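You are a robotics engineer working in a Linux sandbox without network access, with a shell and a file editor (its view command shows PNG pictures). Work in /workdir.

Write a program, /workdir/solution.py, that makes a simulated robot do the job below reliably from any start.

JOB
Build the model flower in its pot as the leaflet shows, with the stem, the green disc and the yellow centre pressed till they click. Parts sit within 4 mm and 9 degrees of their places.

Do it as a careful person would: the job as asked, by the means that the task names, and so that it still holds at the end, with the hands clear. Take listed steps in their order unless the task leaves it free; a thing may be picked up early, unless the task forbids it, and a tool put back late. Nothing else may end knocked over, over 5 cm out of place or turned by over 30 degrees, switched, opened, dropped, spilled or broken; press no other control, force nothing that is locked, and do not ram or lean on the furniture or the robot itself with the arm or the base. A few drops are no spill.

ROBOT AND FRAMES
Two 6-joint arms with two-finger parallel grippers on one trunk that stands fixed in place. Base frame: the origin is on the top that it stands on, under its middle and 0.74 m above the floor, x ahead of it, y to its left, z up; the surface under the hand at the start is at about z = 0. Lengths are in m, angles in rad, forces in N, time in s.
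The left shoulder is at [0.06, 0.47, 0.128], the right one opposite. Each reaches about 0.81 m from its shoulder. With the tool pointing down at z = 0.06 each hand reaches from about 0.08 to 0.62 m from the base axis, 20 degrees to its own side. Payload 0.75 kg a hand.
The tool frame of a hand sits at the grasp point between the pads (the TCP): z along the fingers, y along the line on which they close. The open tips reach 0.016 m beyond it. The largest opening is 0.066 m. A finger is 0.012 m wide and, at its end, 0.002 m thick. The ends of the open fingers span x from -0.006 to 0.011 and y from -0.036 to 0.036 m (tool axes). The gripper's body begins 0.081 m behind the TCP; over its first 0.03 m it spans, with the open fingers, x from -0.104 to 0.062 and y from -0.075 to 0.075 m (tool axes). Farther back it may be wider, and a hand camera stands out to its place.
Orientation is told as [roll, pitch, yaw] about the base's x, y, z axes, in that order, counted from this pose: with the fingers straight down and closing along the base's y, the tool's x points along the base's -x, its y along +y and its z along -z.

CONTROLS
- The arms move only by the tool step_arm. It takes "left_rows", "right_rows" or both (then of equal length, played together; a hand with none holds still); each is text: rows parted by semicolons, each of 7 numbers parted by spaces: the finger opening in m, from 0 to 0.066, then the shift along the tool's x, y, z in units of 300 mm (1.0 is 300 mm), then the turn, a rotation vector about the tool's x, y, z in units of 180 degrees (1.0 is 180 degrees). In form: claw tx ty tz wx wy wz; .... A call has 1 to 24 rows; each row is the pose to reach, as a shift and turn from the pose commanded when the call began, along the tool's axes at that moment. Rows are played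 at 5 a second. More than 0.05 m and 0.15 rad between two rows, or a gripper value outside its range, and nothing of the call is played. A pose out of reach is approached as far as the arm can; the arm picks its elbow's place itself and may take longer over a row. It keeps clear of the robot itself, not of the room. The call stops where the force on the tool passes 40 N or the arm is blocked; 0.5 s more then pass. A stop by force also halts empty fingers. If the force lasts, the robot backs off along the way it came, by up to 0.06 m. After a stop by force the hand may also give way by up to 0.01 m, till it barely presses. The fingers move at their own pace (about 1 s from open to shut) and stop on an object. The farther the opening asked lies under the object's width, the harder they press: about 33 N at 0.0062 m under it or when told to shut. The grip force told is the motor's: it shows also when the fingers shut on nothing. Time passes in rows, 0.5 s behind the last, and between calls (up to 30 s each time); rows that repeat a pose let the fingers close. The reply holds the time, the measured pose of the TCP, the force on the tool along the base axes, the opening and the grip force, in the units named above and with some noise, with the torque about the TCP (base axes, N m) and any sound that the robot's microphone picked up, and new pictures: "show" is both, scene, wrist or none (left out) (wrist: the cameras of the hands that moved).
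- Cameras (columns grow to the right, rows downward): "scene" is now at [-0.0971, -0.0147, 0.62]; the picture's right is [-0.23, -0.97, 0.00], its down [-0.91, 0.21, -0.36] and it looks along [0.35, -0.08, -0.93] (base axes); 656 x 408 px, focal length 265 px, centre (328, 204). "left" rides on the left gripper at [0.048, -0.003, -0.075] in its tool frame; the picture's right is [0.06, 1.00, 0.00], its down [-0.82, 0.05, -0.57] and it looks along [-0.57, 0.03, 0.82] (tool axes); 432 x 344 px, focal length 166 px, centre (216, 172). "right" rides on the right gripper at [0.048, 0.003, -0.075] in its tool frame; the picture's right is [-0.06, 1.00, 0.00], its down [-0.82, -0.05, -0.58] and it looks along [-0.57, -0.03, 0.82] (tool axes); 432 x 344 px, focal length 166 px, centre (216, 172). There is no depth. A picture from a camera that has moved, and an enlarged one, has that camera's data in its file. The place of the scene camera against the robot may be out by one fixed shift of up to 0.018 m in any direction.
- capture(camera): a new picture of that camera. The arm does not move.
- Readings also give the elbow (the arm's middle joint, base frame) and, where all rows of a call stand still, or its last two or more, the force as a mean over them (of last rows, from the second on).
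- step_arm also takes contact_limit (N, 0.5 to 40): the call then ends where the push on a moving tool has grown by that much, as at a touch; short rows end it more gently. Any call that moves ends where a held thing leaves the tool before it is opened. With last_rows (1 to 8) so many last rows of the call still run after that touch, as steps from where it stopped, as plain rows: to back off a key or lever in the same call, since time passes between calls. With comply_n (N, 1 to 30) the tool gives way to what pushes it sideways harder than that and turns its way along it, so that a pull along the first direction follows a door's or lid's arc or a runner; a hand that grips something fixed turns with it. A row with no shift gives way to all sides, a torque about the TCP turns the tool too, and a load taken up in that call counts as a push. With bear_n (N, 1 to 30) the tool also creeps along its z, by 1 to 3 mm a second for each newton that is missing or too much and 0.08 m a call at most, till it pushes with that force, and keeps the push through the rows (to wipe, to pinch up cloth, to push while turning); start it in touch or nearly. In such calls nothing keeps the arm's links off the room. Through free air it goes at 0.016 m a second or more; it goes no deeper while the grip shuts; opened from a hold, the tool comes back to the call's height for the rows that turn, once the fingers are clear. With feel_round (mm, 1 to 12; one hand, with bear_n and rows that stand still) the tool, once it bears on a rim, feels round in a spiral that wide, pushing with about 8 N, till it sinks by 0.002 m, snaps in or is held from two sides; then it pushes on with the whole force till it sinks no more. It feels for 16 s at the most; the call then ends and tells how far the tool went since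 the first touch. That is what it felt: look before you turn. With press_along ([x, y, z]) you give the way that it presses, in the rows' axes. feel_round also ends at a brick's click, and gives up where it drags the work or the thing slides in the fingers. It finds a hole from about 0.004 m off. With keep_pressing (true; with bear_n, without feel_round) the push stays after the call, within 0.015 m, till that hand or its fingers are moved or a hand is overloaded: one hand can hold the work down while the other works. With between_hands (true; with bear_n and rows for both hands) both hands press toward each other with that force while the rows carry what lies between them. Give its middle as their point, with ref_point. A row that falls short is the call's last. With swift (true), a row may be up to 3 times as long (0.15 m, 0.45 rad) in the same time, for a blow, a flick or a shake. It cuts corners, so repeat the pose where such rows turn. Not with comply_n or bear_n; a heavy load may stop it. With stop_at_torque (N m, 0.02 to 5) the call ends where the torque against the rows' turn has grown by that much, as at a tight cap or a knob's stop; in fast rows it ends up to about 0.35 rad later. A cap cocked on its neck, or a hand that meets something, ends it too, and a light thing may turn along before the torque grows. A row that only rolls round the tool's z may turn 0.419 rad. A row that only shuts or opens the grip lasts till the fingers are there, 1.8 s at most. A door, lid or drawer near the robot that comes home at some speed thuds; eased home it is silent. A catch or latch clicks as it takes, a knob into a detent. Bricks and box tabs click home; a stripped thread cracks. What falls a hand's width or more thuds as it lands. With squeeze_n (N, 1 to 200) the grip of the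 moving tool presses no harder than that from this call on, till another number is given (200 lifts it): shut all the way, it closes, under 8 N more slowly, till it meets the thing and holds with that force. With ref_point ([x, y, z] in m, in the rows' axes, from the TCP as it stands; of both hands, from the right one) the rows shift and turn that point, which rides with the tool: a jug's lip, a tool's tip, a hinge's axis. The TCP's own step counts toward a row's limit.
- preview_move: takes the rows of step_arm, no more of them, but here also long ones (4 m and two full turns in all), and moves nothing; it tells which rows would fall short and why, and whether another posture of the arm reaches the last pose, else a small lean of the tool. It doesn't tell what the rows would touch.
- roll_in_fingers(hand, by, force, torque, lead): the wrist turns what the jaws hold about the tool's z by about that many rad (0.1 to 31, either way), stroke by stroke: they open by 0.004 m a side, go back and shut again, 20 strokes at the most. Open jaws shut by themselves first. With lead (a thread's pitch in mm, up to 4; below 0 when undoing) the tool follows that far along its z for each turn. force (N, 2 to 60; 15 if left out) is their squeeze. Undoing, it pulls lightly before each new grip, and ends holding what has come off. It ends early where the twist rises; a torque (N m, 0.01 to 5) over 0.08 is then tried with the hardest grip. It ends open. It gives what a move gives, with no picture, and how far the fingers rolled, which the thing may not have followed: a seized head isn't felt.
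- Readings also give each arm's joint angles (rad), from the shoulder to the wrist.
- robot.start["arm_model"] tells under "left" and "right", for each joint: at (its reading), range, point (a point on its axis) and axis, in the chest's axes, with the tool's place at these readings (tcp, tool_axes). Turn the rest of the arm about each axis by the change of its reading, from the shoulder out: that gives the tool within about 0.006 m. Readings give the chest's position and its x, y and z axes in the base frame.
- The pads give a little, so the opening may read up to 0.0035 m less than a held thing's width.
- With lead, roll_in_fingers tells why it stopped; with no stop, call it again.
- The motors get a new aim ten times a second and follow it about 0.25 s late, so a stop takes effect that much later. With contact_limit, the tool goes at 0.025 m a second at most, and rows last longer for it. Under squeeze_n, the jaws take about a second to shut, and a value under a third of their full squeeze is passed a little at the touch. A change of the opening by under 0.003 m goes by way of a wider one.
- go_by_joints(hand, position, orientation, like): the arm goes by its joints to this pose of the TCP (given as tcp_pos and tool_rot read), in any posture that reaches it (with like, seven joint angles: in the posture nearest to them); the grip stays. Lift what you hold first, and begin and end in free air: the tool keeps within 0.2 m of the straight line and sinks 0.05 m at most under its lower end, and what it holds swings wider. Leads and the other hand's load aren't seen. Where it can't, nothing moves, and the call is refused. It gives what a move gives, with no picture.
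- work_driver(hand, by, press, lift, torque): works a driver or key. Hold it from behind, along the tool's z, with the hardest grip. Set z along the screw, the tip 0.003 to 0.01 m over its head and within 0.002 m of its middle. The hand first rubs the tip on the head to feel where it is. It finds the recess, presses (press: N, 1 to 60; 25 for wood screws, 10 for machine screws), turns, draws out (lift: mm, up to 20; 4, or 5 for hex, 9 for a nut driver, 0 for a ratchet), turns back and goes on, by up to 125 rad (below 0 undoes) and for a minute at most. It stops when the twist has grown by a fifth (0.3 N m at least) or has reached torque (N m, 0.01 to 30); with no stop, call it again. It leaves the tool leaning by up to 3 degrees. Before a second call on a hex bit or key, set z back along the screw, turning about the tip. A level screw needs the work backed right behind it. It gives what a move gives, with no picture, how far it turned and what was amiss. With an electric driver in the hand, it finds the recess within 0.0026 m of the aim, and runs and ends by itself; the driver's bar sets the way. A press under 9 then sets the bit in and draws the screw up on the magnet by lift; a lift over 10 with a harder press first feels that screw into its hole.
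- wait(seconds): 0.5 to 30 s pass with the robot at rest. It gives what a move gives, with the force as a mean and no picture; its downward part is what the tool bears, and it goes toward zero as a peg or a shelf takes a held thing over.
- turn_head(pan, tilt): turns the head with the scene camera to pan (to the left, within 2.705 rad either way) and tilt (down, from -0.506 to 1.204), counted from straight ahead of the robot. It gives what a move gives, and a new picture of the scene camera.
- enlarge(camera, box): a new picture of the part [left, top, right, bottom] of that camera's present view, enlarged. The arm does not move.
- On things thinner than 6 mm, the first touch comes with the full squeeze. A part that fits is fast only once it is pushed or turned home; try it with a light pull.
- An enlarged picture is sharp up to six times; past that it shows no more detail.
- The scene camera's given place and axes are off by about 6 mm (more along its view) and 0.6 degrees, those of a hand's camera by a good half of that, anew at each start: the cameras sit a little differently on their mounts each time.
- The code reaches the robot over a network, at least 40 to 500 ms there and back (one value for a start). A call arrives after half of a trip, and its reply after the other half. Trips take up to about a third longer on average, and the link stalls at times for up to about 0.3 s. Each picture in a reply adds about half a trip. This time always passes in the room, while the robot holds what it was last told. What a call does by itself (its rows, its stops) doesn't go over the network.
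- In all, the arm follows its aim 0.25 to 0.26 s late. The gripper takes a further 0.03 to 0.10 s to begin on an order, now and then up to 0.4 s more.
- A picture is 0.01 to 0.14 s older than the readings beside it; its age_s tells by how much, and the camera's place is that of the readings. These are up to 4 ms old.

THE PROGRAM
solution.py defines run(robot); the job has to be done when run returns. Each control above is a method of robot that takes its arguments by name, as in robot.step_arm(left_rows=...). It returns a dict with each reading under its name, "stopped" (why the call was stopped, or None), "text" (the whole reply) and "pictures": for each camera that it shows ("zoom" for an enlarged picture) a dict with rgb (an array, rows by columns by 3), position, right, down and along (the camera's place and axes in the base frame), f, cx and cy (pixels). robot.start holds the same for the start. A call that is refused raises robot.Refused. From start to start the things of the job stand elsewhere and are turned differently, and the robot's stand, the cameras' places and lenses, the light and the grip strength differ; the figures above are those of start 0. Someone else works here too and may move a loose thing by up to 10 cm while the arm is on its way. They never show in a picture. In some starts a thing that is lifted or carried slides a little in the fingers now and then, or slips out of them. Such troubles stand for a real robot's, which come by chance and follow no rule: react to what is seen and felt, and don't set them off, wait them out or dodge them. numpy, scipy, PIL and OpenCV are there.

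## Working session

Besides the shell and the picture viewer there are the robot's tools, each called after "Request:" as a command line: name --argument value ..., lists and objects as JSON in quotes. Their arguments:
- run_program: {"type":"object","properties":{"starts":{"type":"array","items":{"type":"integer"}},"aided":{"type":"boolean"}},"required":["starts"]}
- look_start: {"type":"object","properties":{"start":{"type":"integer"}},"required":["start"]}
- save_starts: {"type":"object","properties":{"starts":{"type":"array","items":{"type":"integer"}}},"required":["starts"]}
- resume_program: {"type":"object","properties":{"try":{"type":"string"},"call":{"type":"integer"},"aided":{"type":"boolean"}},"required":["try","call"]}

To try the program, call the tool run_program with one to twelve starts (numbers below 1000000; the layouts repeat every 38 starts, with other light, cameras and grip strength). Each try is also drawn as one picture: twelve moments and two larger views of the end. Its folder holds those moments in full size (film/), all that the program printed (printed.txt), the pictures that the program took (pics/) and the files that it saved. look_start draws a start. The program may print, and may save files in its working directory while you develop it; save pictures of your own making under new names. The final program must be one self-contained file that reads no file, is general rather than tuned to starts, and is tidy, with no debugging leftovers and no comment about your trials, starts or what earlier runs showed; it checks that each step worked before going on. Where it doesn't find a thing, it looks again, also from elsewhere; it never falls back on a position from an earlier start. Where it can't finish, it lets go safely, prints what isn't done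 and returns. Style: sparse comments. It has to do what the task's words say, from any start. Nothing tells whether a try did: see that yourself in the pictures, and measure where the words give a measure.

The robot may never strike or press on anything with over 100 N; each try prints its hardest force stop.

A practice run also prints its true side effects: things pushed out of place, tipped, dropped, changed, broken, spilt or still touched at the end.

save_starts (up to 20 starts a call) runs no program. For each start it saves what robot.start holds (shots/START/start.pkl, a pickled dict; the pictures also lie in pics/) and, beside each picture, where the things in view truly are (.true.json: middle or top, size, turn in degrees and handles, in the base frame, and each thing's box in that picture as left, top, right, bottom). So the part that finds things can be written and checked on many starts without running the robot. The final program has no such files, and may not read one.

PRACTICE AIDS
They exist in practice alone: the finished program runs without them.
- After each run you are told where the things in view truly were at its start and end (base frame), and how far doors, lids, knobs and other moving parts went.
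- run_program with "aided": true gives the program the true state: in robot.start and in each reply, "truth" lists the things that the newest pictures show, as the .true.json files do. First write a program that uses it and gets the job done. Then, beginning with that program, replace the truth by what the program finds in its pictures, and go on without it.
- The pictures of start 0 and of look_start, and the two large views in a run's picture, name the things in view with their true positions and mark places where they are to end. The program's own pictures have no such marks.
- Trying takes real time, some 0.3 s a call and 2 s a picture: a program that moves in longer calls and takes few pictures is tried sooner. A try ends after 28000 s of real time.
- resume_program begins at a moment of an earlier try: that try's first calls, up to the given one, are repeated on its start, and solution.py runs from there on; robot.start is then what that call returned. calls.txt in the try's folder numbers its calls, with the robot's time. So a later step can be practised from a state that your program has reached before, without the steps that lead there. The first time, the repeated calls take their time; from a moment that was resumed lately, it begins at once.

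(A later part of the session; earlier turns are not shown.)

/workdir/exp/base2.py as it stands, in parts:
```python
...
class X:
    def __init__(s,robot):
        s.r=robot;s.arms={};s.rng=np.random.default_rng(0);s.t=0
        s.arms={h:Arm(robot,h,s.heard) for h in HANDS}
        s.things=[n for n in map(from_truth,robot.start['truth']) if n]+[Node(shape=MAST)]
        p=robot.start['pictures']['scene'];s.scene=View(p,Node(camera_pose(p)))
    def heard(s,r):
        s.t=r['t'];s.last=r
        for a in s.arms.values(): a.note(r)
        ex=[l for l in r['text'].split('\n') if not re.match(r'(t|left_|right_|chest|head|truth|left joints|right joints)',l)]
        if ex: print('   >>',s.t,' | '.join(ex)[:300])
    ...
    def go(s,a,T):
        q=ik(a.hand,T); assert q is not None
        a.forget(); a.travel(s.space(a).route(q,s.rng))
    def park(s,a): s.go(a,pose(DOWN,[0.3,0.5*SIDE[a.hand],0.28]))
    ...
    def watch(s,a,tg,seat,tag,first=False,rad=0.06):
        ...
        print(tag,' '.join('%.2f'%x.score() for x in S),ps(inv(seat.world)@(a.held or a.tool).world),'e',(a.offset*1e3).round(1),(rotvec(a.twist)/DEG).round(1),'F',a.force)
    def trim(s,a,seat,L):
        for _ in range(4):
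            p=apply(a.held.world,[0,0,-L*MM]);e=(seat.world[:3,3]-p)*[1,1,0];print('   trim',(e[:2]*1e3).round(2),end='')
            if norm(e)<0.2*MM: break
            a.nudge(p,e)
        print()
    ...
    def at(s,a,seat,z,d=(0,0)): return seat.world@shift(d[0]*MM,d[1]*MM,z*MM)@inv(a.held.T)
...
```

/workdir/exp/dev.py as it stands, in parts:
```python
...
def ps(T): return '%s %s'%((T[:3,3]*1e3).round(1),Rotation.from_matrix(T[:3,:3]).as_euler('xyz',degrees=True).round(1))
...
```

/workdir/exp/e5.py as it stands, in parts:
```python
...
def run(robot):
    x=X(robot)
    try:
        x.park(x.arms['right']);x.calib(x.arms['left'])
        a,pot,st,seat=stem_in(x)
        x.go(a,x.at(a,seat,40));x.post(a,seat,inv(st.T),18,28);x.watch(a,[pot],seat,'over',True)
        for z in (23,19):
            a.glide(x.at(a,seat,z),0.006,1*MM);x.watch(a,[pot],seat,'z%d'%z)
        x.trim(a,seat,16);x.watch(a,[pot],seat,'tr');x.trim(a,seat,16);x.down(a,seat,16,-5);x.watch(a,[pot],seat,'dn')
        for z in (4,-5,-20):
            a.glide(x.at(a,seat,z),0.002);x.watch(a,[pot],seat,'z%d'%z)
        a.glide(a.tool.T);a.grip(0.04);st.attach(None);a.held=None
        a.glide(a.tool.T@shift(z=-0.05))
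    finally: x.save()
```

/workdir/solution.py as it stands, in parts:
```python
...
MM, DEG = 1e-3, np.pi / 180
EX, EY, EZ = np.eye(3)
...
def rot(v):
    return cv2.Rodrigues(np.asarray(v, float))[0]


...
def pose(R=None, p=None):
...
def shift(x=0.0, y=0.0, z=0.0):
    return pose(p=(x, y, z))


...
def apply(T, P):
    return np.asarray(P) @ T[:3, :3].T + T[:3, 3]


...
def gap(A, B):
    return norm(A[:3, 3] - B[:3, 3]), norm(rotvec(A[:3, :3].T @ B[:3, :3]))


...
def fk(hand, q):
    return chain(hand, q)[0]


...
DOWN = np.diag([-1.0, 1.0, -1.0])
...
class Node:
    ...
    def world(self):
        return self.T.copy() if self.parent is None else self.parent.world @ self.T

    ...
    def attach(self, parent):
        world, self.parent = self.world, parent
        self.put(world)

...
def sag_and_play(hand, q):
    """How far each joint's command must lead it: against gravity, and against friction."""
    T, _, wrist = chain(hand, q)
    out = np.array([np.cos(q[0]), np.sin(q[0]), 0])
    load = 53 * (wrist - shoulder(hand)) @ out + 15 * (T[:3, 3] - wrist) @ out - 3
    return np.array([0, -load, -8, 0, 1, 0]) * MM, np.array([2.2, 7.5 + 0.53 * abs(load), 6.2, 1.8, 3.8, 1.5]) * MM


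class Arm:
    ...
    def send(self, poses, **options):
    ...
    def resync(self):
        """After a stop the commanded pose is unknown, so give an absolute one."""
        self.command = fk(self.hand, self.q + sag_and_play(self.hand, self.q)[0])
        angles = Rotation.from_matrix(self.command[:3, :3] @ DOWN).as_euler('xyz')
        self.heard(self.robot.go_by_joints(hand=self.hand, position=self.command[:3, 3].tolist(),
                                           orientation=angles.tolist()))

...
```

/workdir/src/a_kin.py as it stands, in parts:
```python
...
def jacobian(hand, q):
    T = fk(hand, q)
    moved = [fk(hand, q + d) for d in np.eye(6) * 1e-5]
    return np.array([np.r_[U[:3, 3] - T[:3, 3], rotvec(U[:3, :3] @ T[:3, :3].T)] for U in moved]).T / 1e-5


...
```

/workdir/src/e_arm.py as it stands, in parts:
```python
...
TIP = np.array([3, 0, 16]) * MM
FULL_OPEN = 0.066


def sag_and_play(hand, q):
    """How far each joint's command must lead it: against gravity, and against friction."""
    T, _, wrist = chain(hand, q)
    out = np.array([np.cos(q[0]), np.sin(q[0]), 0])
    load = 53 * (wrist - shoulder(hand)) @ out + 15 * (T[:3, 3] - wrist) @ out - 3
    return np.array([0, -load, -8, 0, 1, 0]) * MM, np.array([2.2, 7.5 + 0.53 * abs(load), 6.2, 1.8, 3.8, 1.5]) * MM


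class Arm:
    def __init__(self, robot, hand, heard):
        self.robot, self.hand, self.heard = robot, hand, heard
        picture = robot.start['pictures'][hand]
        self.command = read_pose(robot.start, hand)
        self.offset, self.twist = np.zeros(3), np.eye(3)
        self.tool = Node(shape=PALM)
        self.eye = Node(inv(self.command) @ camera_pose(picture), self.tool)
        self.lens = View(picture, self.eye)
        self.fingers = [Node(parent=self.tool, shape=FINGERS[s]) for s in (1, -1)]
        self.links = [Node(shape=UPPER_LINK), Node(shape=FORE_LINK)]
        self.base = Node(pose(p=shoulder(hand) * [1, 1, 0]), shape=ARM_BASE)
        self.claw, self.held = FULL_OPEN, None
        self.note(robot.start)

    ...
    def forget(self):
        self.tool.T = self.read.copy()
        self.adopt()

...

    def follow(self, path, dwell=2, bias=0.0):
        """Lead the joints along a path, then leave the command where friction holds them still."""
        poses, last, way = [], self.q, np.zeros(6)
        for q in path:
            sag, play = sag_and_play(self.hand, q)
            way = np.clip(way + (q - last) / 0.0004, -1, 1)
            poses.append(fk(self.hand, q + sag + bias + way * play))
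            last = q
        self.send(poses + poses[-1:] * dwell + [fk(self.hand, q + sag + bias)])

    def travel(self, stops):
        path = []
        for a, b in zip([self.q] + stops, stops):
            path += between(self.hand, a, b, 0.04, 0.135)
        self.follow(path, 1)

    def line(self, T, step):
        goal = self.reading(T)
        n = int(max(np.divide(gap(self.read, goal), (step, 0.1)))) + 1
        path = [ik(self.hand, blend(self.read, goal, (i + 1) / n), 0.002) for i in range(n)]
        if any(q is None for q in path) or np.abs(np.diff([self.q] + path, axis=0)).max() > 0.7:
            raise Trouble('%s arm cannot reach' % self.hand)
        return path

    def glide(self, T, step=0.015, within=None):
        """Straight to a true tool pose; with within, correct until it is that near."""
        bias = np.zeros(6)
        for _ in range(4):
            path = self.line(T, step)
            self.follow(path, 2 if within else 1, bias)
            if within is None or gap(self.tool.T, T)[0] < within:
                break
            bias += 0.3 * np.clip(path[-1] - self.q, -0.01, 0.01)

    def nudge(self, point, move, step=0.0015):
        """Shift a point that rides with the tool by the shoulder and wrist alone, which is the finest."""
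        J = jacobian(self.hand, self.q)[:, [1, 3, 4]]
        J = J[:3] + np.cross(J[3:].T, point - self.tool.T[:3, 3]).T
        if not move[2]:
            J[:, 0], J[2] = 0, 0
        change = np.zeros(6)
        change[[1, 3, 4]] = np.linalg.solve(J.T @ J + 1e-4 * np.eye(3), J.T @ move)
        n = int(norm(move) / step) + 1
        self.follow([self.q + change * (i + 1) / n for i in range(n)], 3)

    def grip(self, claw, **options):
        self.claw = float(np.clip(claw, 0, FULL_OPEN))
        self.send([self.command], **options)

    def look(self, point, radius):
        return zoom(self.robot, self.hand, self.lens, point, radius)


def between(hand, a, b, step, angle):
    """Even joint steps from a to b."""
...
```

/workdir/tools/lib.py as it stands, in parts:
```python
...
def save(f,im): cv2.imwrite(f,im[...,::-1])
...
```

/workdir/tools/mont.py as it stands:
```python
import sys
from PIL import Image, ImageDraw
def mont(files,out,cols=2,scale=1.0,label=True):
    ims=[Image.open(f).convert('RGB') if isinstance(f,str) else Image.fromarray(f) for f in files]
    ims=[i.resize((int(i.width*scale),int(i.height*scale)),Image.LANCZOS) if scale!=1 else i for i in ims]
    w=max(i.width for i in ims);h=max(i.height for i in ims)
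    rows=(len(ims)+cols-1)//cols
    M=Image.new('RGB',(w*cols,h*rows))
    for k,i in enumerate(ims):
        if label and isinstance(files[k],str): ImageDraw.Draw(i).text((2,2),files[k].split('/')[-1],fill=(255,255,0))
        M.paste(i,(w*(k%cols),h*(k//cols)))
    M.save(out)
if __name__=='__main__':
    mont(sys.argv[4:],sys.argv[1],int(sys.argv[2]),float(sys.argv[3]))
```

View /workdir/tmp/a.png

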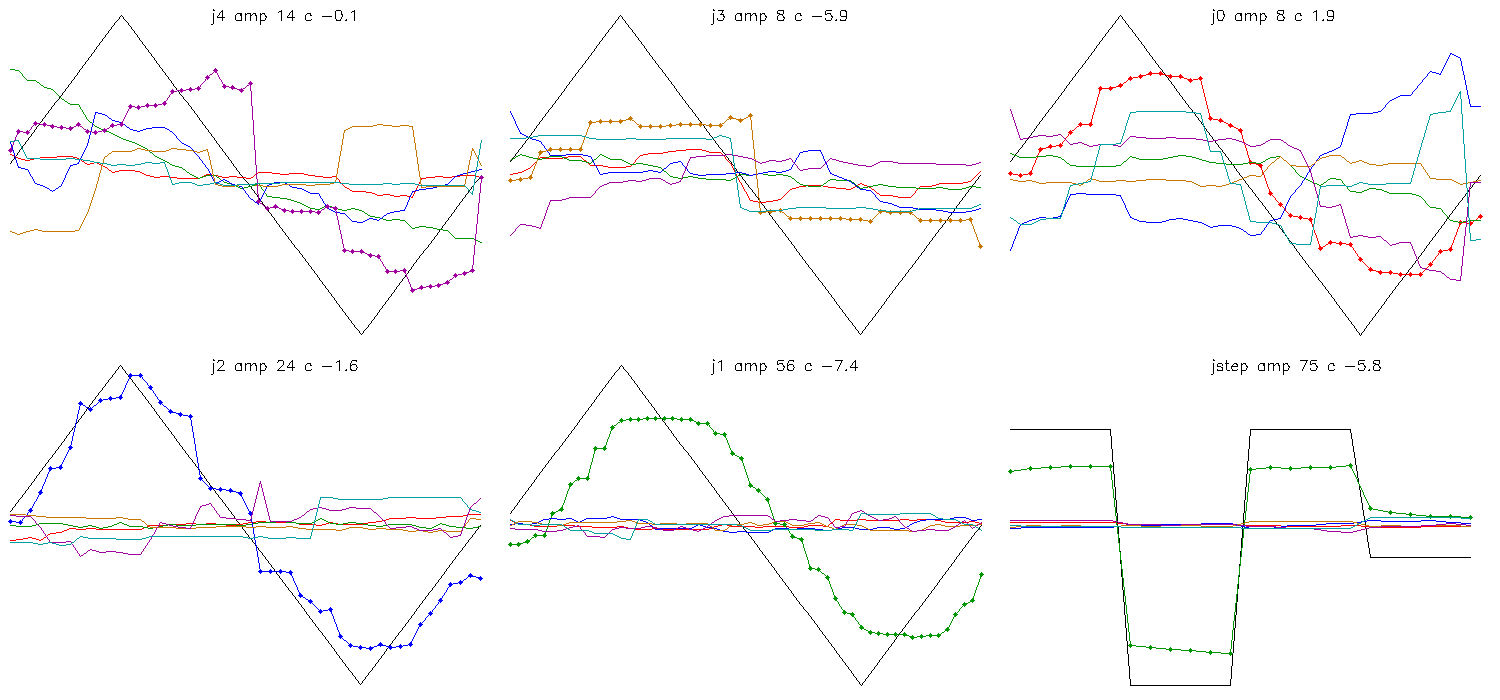

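```bash
cd /workdir && cat > exp/e6.py <<'E'
def run(robot):
    x=X(robot);L=[]
    for a in x.arms.values(): a.resync()
    x.park(x.arms['right']);a=x.arms['left'];h='left'
    x.go(a,pose(rot(EX*-0.3)@DOWN,[0.27,0.02,0.2]))
    sg,d=sag_and_play(h,a.q);q0=a.q+sg
    def to(tag,c,ks):
        a.send([fk(h,c+k*d) for k in ks]);print(tag,((c-q0)*1e3).round(1),((c-sg-a.q)*1e3).round(1),((a.read[:3,3]-fk(h,c-sg)[:3,3])*1e3).round(2))
    for k in range(4): to('same',q0,(5,5,0,0))
    for k in range(8): to('sweep',q0+np.eye(6)[4]*k*1e-3,(5,5,0,0))
    for k in range(4): to('ramp',q0,(5,5,4,3,2,1,0,0))
    d=d+np.array([2,3,3,3,3,3])*1e-3
    D=[1.5*(1-i/12)*(-1)**i for i in range(13)]
    for k in range(3): to('dith',q0,D)
    for k in range(8): to('dsweep',q0+np.eye(6)[4]*k*1e-3,D)
E
cat src/*.py exp/dev.py exp/base2.py exp/e6.py > solution.py
```

```text
(no output)
```

Request:
run_program --starts '[7]' --aided true

```text
start 7: the program ran to its end; ended at 84 s after 31 calls; force stops 0; side effects: none; picture: runs/013_start7/film.png
truly, at the start (base frame, m): weighted flower pot middle [0.288, -0.042, 0.033], turned -107.0 degrees; model petal middle [0.361, 0.259, 0.009], turned -25.0 degrees; model petal middle [0.226, 0.263, 0.009], turned -4.0 degrees; model petal middle [0.282, 0.139, 0.009], turned 12.0 degrees; model petal middle [0.201, 0.069, 0.009], turned 7.0 degrees; model petal middle [0.411, -0.116, 0.003], turned 155.0 degrees; model petal middle [0.129, -0.19, 0.003], turned 34.0 degrees; model petal middle [0.362, -0.287, 0.009], turned 45.0 degrees; model petal middle [0.295, -0.378, 0.009], turned -39.0 degrees; model leaf middle [0.337, 0.368, 0.005], turned -177.0 degrees; model leaf middle [0.446, -0.505, 0.005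], turned -69.0 degrees; model stem middle [0.35, 0.106, 0.075], turned -90.0 degrees; slotted blossom disc middle [0.422, -0.195, 0.025], turned -99.0 degrees; yellow flower centre middle [0.405, 0.174, 0.017], turned 64.0 degrees; stem parts board middle [0.29, 0.166, 0.012], turned -90.0 degrees; blossom parts board middle [0.33, -0.295, 0.012], turned -90.0 degrees
truly, at the end (base frame, m): weighted flower pot middle [0.288, -0.042, 0.033], turned -107.0 degrees; model petal middle [0.361, 0.259, 0.009], turned -25.0 degrees; model petal middle [0.226, 0.263, 0.009], turned -4.0 degrees; model petal middle [0.282, 0.139, 0.009], turned 12.0 degrees; model petal middle [0.201, 0.069, 0.009], turned 7.0 degrees; model petal middle [0.411, -0.116, 0.003], turned 155.0 degrees; model petal middle [0.129, -0.19, 0.003], turned 34.0 degrees; model petal middle [0.362, -0.287, 0.009], turned 45.0 degrees; model petal middle [0.295, -0.378, 0.009], turned -39.0 degrees; model leaf middle [0.337, 0.368, 0.005], turned -177.0 degrees; model leaf middle [0.446, -0.505, 0.005], turned -69.0 degrees; model stem middle [0.35, 0.106, 0.075], turned -90.0 degrees; slotted blossom disc middle [0.422, -0.195, 0.025], turned -99.0 degrees; yellow flower centre middle [0.405, 0.174, 0.017], turned 64.0 degrees; stem parts board middle [0.29, 0.166, 0.012], turned -90.0 degrees; model flower leaflet middle [0.591, -0.033, 0.133], turned -94.0 degrees
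same [0. 0. 0. 0. 0. 0.] [ -0.6 -20.3  -3.8  -5.2  -5.1   3.1] [  0.89   0.94 -11.75]
same [0. 0. 0. 0. 0. 0.] [ -1.4 -18.7  -5.4  -6.7  -3.3   2.9] [  1.48   1.32 -11.49]
same [0. 0. 0. 0. 0. 0.] [ -2.6 -17.8  -7.3  -5.2  -4.8   0.7] [  1.42   2.09 -11.73]
same [0. 0. 0. 0. 0. 0.] [ -3.1 -17.1  -7.3  -0.9  -7.1   0.9] [  0.68   2.2  -11.37]
sweep [0. 0. 0. 0. 0. 0.] [ -3.7 -20.9  -2.   -0.   -7.   -2.2] [  1.42   1.08 -11.4 ]
sweep [0. 0. 0. 0. 1. 0.] [ -0.7 -22.1  -2.2  -7.   -1.9   3. ] [  1.76   0.19 -12.02]
sweep [0. 0. 0. 0. 2. 0.] [ -0.1 -21.1  -4.2  -3.   -3.1   0.9] [  0.5    0.34 -12.18]
sweep [0. 0. 0. 0. 3. 0.] [ -2.8 -20.6  -3.9  -1.3  -6.1  -0.1] [  1.14   1.23 -11.88]
sweep [0. 0. 0. 0. 4. 0.] [ -2.1 -17.3  -9.4  -3.3  -1.2  -4. ] [  1.01   1.6  -11.97]
sweep [0. 0. 0. 0. 5. 0.] [ -3.1 -19.1  -2.4   2.4  -7.2  -4. ] [  0.68   0.95 -10.53]
sweep [0. 0. 0. 0. 6. 0.] [ -0.8 -19.6  -3.9  -5.1  -5.7   1. ] [  0.9    1.14 -11.46]
sweep [0. 0. 0. 0. 7. 0.] [ -0.2 -22.7   1.4  -7.   -7.2   3.2] [  1.39   0.32 -11.3 ]
ramp [0. 0. 0. 0. 0. 0.] [ -4.2 -20.3  -4.3   0.1  -5.6  -0.1] [  1.53   1.38 -11.84]
ramp [0. 0. 0. 0. 0. 0.] [ -1.3 -22.6  -0.8  -3.7  -5.1   2.9] [  1.33   0.28 -11.82]
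ramp [0. 0. 0. 0. 0. 0.] [ -2.1 -22.4  -0.7  -4.9  -7.3  -2.2] [  1.7    0.92 -11.84]
ramp [0. 0. 0. 0. 0. 0.] [ -3.7 -19.7  -4.8  -0.3  -9.2  -4.2] [  0.94   2.06 -11.92]
dith [0. 0. 0. 0. 0. 0.] [-1.1 -8.4 -2.7 -0.5 -0.4 -0.2] [ 0.54  0.29 -5.15]
dith [0. 0. 0. 0. 0. 0.] [-0.4 -5.4 -2.4 -1.4  2.1  2.8] [ 0.58 -0.05 -3.44]
dith [0. 0. 0. 0. 0. 0.] [-0.3 -3.8  4.1 -1.1 -5.6 -2.1] [ 0.29  0.14 -0.76]
dsweep [0. 0. 0. 0. 0. 0.] [-0.7 -3.4 -0.3 -1.  -2.9  0. ] [ 0.26  0.56 -1.95]
dsweep [0. 0. 0. 0. 1. 0.] [-0.9 -2.8 -1.9 -3.2 -1.   1.1] [ 0.75  0.79 -2.16]
dsweep [0. 0. 0. 0. 2. 0.] [-2.1 -2.1 -2.6 -0.4 -3.  -2.3] [ 0.55  1.29 -2.11]
dsweep [0. 0. 0. 0. 3. 0.] [-0.9 -1.5 -0.6 -1.5 -4.2  0.8] [ 0.23  1.03 -1.2 ]
dsweep [0. 0. 0. 0. 4. 0.] [-1.3 -1.6  0.8 -1.9 -1.7  2.9] [ 0.85  0.47 -0.63]
dsweep [0. 0. 0. 0. 5. 0.] [ 0.3 -1.   1.6 -2.9 -2.2  3.1] [ 0.34  0.23 -0.13]
dsweep [0. 0. 0. 0. 6. 0.] [-1.6 -0.6 -0.5 -0.8 -3.2  1. ] [ 0.52  0.99 -0.65]
dsweep [0. 0. 0. 0. 7. 0.] [-2.1 -0.2 -0.4 -0.1 -3.  -3.8] [ 0.62  1.   -0.41]
```

```bash
cd /workdir && cat > tmp/m6.py <<'E'
exec(open('tools/lib.py').read())
L=pickle.load(open('runs/012_start7/id.pkl','rb'))
C=np.array([e[2] for e in L])*1e3;Q=np.array([e[3] for e in L])*1e3
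tau=np.array([jacobian('left',e[3]).T@np.r_[e[4],e[5]] for e in L])
im=np.full((900,1500,3),255,'u1');col=[(255,0,0),(0,150,0),(0,0,255),(200,120,0),(160,0,160),(0,160,160)]
X=10+np.arange(len(L))*5.3
for j in range(6):
    e=(C-Q)[:,j];k=np.sign(np.corrcoef(e,tau[:,j])[0,1])*tau[:,j].std()/e.std();print(j,'kp',k*1e3,np.corrcoef(e,tau[:,j])[0,1])
    y0=75+150*j;r=tau[:,j]/k;r=r-r.mean();e=e-e.mean();s=6
    if j in(1,): r=r-e;e=e*0
    cv2.polylines(im,[np.c_[X,y0-e*s].astype('i4')],False,(0,0,0));cv2.polylines(im,[np.c_[X,y0-r*s].astype('i4')],False,col[j])
for i in range(1,len(L)):
    if L[i][0]!=L[i-1][0]: im[:,int(X[i])]=128
save('tmp/a.png',im)
E
rm -f tmp/a.png; python tmp/m6.py; sed -n '8,10p' runs/012_start7/calls.txt | cut -c1-250
```

```text
0 kp -283.32369871238734 -0.24836280249413348
1 kp -119.83487246584257 -0.5018501931864289
2 kp -788.1589511832052 -0.22732340801442857
3 kp -66.11581351256068 -0.1259810554213458
4 kp -435.35850780690777 -0.22981999167500136
5 kp 11.30345742600587 0.011832176412898918
8 13.1 s step_arm
9 14.2 s step_arm
10 15.2 s step_arm
```

View /workdir/tmp/a.png

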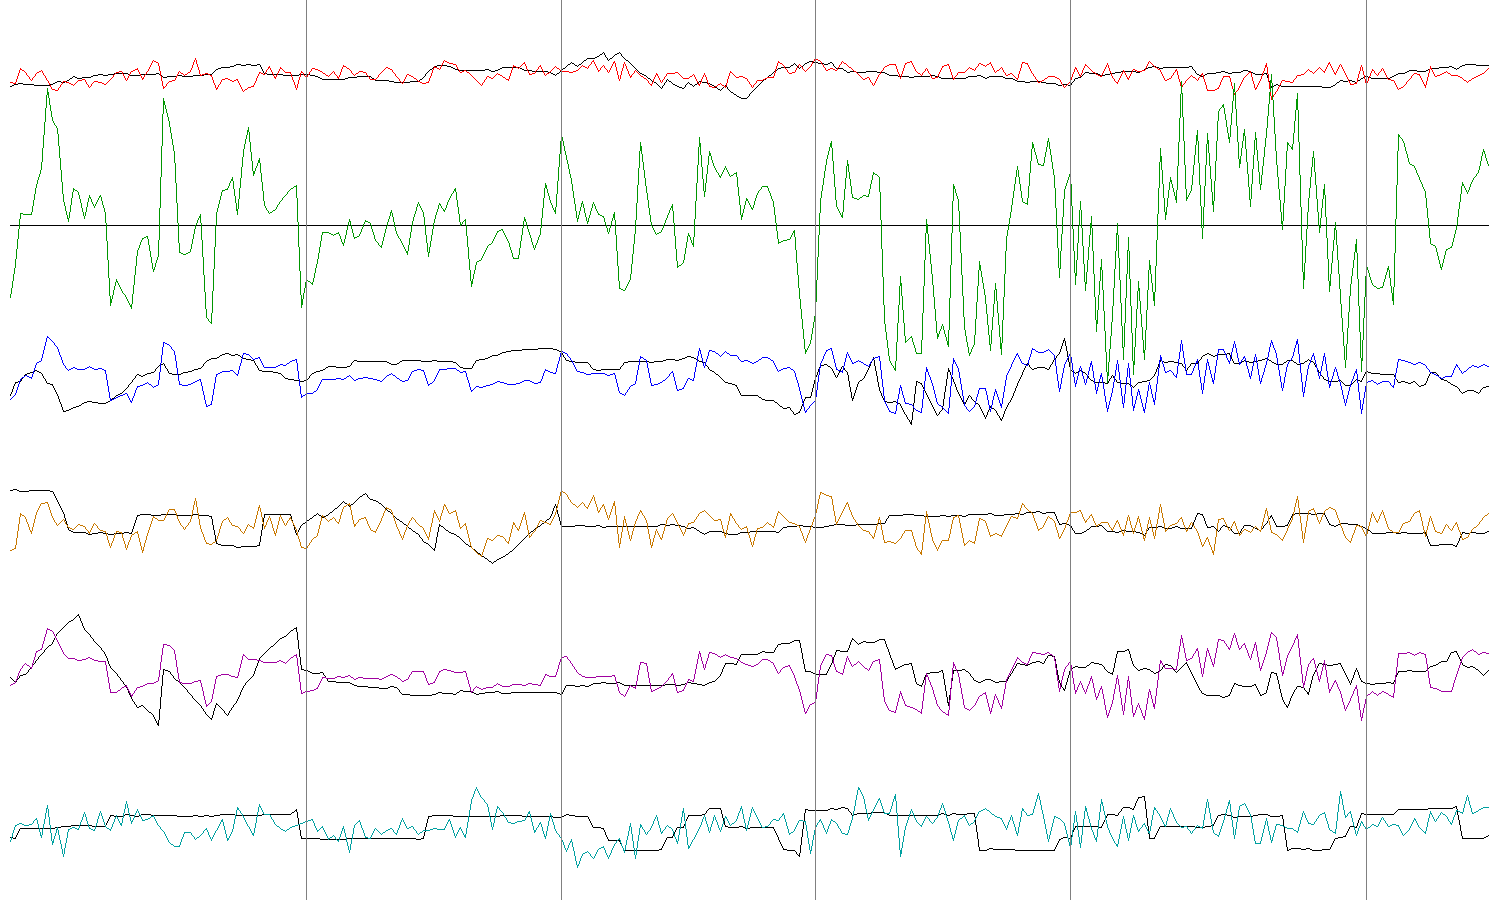

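```bash
cd /workdir && python - <<'E'
s=open('src/e_arm.py').read()
i=s.index("    def follow(");j=s.index("    def travel(")
s=s[:i]+'''    def follow(self, path, dwell=2):
        """Lead the joints along a path, then leave the command where friction holds them still."""
        poses, last, way = [], self.q, np.zeros(6)
        for q in path:
            sag, play = sag_and_play(self.hand, q)
            way = np.clip(way + (q - last) / 0.0008, -1, 1)
            poses.append(fk(self.hand, q + sag + self.bias + way * play))
            last = q
        self.send(poses + poses[-1:] * dwell + [fk(self.hand, q + sag + self.bias)])

'''+s[j:]
i=s.index("    def glide(");j=s.index("    def grip(")
s=s[:i]+'''    def glide(self, T, step=0.015, within=None):
        """Straight to a true tool pose; with within, learn from the miss and correct it."""
        for _ in range(3):
            path = self.line(T, step)
            self.follow(path, 1)
            if within is None:
                break
            self.bias += 0.35 * np.clip(path[-1] - self.q, -0.008, 0.008)
            if gap(self.tool.T, T)[0] < within:
                break

    def give(self, q, point, force):
        """The joints' lead that makes a point of the tool push down with this force."""
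        J = jacobian(self.hand, q)
        return -force * (J[2] + np.cross(J[3:].T, point - self.tool.T[:3, 3])[:, 2]) / STIFFNESS

    def rub(self, T, point, force, width):
        """Come down to T, then push lightly while scrubbing sideways."""
        path = self.line(T, 0.001)
        q, lead = path[-1], self.give(path[-1], point, force)
        out = np.array([np.cos(q[0]), np.sin(q[0]), 0])
        ease = np.array([1, 0.15, 0.4, 1, 1, 0])
        sideways = ease[:, None] * np.linalg.pinv(jacobian(self.hand, q)[:3] * ease)
        for k in range(1, 15):
            size = width * min(k / 6, 1, (14 - k) / 2)
            move = size * (np.sin(k * 2.1) * out + np.sin(k * 0.7) * np.cross(EZ, out))
            path.append(q + sideways @ move + lead * min(k / 8, 1))
        self.follow(path, 1)

'''+s[j:]
s=s.replace("self.offset, self.twist = np.zeros(3), np.eye(3)","self.offset, self.twist, self.bias = np.zeros(3), np.eye(3), np.zeros(6)")
s=s.replace("        self.tool.T = self.read.copy()\n","        self.tool.T, self.bias = self.read.copy(), self.bias / 2\n")
s=s.replace("FULL_OPEN = 0.066\n","FULL_OPEN = 0.066\nSTIFFNESS = np.array([60, 150, 150, 20, 40, 15])\n")
s=s.replace("np.array([2.2, 7.5 + 0.53 * abs(load), 6.2, 1.8, 3.8, 1.5])","np.array([1.7, 7.5 + 0.53 * abs(load), 5, 1.8, 3.5, 1])")
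open('src/e_arm.py','w').write(s)
s=open('exp/base2.py').read()
s=s.replace("        s.things=[","        for a in s.arms.values(): a.resync()\n        s.things=[")
i=s.index("    def trim");j=s.index("    def at(")
s=s[:i]+'''    def tip(s,a,seat,L): return ((apply(a.held.world,[0,0,-L*MM])-seat.world[:3,3])*1e3).round(2)
    def peck(s,a,seat,L,d=(0,0),f=2.0,w=1.0):
        a.glide(s.at(a,seat,L+3,d),0.004,1*MM);h=s.tip(a,seat,L)
        a.rub(s.at(a,seat,L,d),seat.world[:3,3],f,w*MM);print('peck',d,w,h,'->',s.tip(a,seat,L),a.force)
        return s.tip(a,seat,L)[2]<-2
    def feel(s,a,**k):
        d=a.tool.T[:3,:3].T@-EZ
        r=s.r.step_arm(**{a.hand+'_rows':'; '.join(['%f 0 0 0 0 0 0'%a.claw]*k.pop('n',5))},press_along=(a.command[:3,:3].T@-EZ).tolist(),**k);s.heard(r);print(r['stopped'],a.force)
'''+s[j:]
open('exp/base2.py','w').write(s)
s=open('exp/e5.py').read()
i=s.index("        for z in (23,19)")
s=s[:i]+'''        a.glide(x.at(a,seat,20),0.006,1*MM);x.watch(a,[pot],seat,'z20')
        for d,w in (((0,0),0),((0,0),0),((0,0),1),((0,0),1),((1,0),1),((0,1),1),((-1,0),1),((0,-1),1),((1.5,1.5),2),((-1.5,1.5),2)): x.peck(a,seat,16,d,2,w)
        a.glide(x.at(a,seat,19,(1.5,-1.5)),0.006,1*MM);x.watch(a,[pot],seat,'z19')
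        x.feel(a,bear_n=20,feel_round=4);x.watch(a,[pot],seat,'felt')
        a.grip(0.04);st.attach(None);a.held=None;print(ps(a.read));a.resync();print(ps(a.read))
        a.glide(a.tool.T@shift(z=-0.05))
    finally: x.save()
'''
open('exp/e5.py','w').write(s)
E
cat src/*.py exp/dev.py exp/base2.py exp/e5.py > solution.py
```

```text
(no output)
```

Request:
run_program --starts '[7]' --aided true

```text
start 7: the program ran to its end; ended at 171 s after 75 calls; force stops 0; side effects: none; picture: runs/014_start7/film.png
truly, at the start (base frame, m): weighted flower pot middle [0.288, -0.042, 0.033], turned -107.0 degrees; model petal middle [0.361, 0.259, 0.009], turned -25.0 degrees; model petal middle [0.226, 0.263, 0.009], turned -4.0 degrees; model petal middle [0.282, 0.139, 0.009], turned 12.0 degrees; model petal middle [0.201, 0.069, 0.009], turned 7.0 degrees; model petal middle [0.411, -0.116, 0.003], turned 155.0 degrees; model petal middle [0.129, -0.19, 0.003], turned 34.0 degrees; model petal middle [0.362, -0.287, 0.009], turned 45.0 degrees; model petal middle [0.295, -0.378, 0.009], turned -39.0 degrees; model leaf middle [0.337, 0.368, 0.005], turned -177.0 degrees; model leaf middle [0.446, -0.505, 0.005], turned -69.0 degrees; model stem middle [0.35, 0.106, 0.075], turned -90.0 degrees; slotted blossom disc middle [0.422, -0.195, 0.025], turned -99.0 degrees; yellow flower centre middle [0.405, 0.174, 0.017], turned 64.0 degrees; stem parts board middle [0.29, 0.166, 0.012], turned -90.0 degrees; blossom parts board middle [0.33, -0.295, 0.012], turned -90.0 degrees
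truly, at the end (base frame, m): weighted flower pot middle [0.288, -0.042, 0.033], turned -107.0 degrees; model petal middle [0.361, 0.259, 0.009], turned -25.0 degrees; model petal middle [0.226, 0.263, 0.009], turned -4.0 degrees; model petal middle [0.282, 0.139, 0.009], turned 12.0 degrees; model petal middle [0.2, 0.07, 0.009], turned 7.0 degrees; model petal middle [0.411, -0.116, 0.003], turned 155.0 degrees; model petal middle [0.129, -0.19, 0.003], turned 34.0 degrees; model petal middle [0.362, -0.287, 0.009], turned 45.0 degrees; model petal middle [0.295, -0.378, 0.009], turned -39.0 degrees; model leaf middle [0.337, 0.368, 0.005], turned -177.0 degrees; model leaf middle [0.446, -0.505, 0.005], turned -69.0 degrees; model stem middle [0.279, 0.015, 0.013], turned -64.0 degrees; slotted blossom disc middle [0.422, -0.195, 0.025], turned -99.0 degrees; yellow flower centre middle [0.405, 0.174, 0.017], turned 64.0 degrees; stem parts board middle [0.29, 0.166, 0.012], turned -90.0 degrees; model flower leaflet middle [0.591, -0.033, 0.133], turned -94.0 degrees
mount [ 48.2  -4.6 -79.7] [-35.1  -0.1  86.6] [0.94, 0.92]
room 0.006710620830062881 12
stem 0.89 rel [ 24.6 -53.8 100.5] [-178.7  -47.6  121. ] err [-5.2  5.9 -2.8] [-0.4  2.3  1.1]
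stem 0.82 rel [ 12.5 -21.3  76.6] [179.6 -50.  121.5] err [-3.   7.4 -4.5] [-0.3  1.9  1.9]
stem 0.84 rel [ 5.1 -9.5 65.4] [179.6 -50.  120.8] err [-2.7  7.8 -4.2] [-0.4  1.7  2.1]
want [ 5.6 -9.6 65.4] [180. -50. 120.]
opening 0.0143 27.0
stem held 0.85 [ 5.4 -9.6 65.5] [179.9 -49.5 119.4] 0.0143
stem held 0.83 [ 5.4 -9.7 65.7] [179.9 -49.6 119.4] 0.0143
lock 0.8356712053024667 0.9175787131540208 0.7647979923179424
over 0.84 0.75 0.94 0.76 0.84 0.77 [-3.2 -4.6 45.1] [ 3.  -1.9  1.9] e [7.9 6.3 4.3] [-2.4  2.6  1.9] F [ 2.8 -2.6  1.3]
z20 0.88 0.75 0.93 0.69 0.83 0.78 [ 0.3 -0.5 19.6] [-0.7  1.3  0.9] e [6.4 6.2 3.2] [-2.7  1.7  2.7] F [ 1.8 -4.9  1.2]
peck (0, 0) 0 [-0.21  0.02  2.78] -> [-1.52  2.92 -7.09] [-2.5  2.5 -3.5]
peck (0, 0) 0 [-0.25 -0.72  3.41] -> [-1.53  2.61 -5.04] [-0.3 -1.1 -0.9]
peck (0, 0) 1 [-0.48 -0.94  3.14] -> [-1.46  3.27 -4.92] [ 1.  -1.9  1.5]
peck (0, 0) 1 [-0.34 -0.04  4.46] -> [-1.31  4.29 -5.45] [-4.7  6.  -3.7]
peck (1, 0) 1 [-0.47  0.8   3.58] -> [-0.71  1.5  -0.89] [ 2.3 -7.6  3.1]
peck (0, 1) 1 [-0.73 -0.68  3.14] -> [-0.19  0.35 -0.67] [-1.2  4.2 -0.4]
peck (-1, 0) 1 [ 1.54 -0.23  2.64] -> [ 0.86  1.12 -0.64] [ 0.7 -0.4 -1.1]
peck (0, -1) 1 [0.56 1.36 3.59] -> [-0.84  2.37 -0.61] [-1.2  0.1  0.1]
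peck (1.5, 1.5) 2 [-1.6  -1.06  3.26] -> [-3.22  0.72 -0.72] [ 1.4 -3.8  3.7]
peck (-1.5, 1.5) 2 [ 2.1  -1.34  3.98] -> [-0.06 -1.04 -0.67] [-1.4  0.   1. ]
z19 0.88 0.77 0.91 0.73 0.78 0.87 [-1.1  1.4 19.3] [ 2.1  1.3 -0. ] e [7.  5.6 1.9] [-2.4  1.9  2.6] F [ 3.7 -4.6 -0.4]
None [ 0.2  4.3 12.2]
felt 0.85 0.61 0.92 0.65 0.91 0.88 [-5.6  3.9 10.7] [2.5 1.9 0.6] e [8.1 6.8 0.9] [-2.8  1.6  2.9] F [ 0.2  4.3 12.2]
[280.3 -38.  120.9] [-176.5  -49.   -83.4]
[279.9 -38.1 120.9] [-176.5  -49.1  -83.4]
```

```bash
cd /workdir && sed -i "s/r'(t|left_/r'(t:|left_/" exp/base2.py; rm -f tmp/a.png; R=runs/014_start7; python tools/mont.py tmp/a.png 3 1.0 $R/o01[2-7]*; tail -22 $R/calls.txt | head -14
```

```text
54 116.0 s step_arm
55 117.6 s step_arm
56 122.5 s step_arm
57 124.2 s step_arm
58 125.8 s step_arm
59 127.3 s step_arm
60 132.3 s step_arm
61 134.0 s step_arm
62 135.6 s step_arm
63 137.1 s step_arm
64 142.3 s step_arm
65 143.8 s step_arm
66 144.2 s enlarge
67 144.8 s enlarge
```

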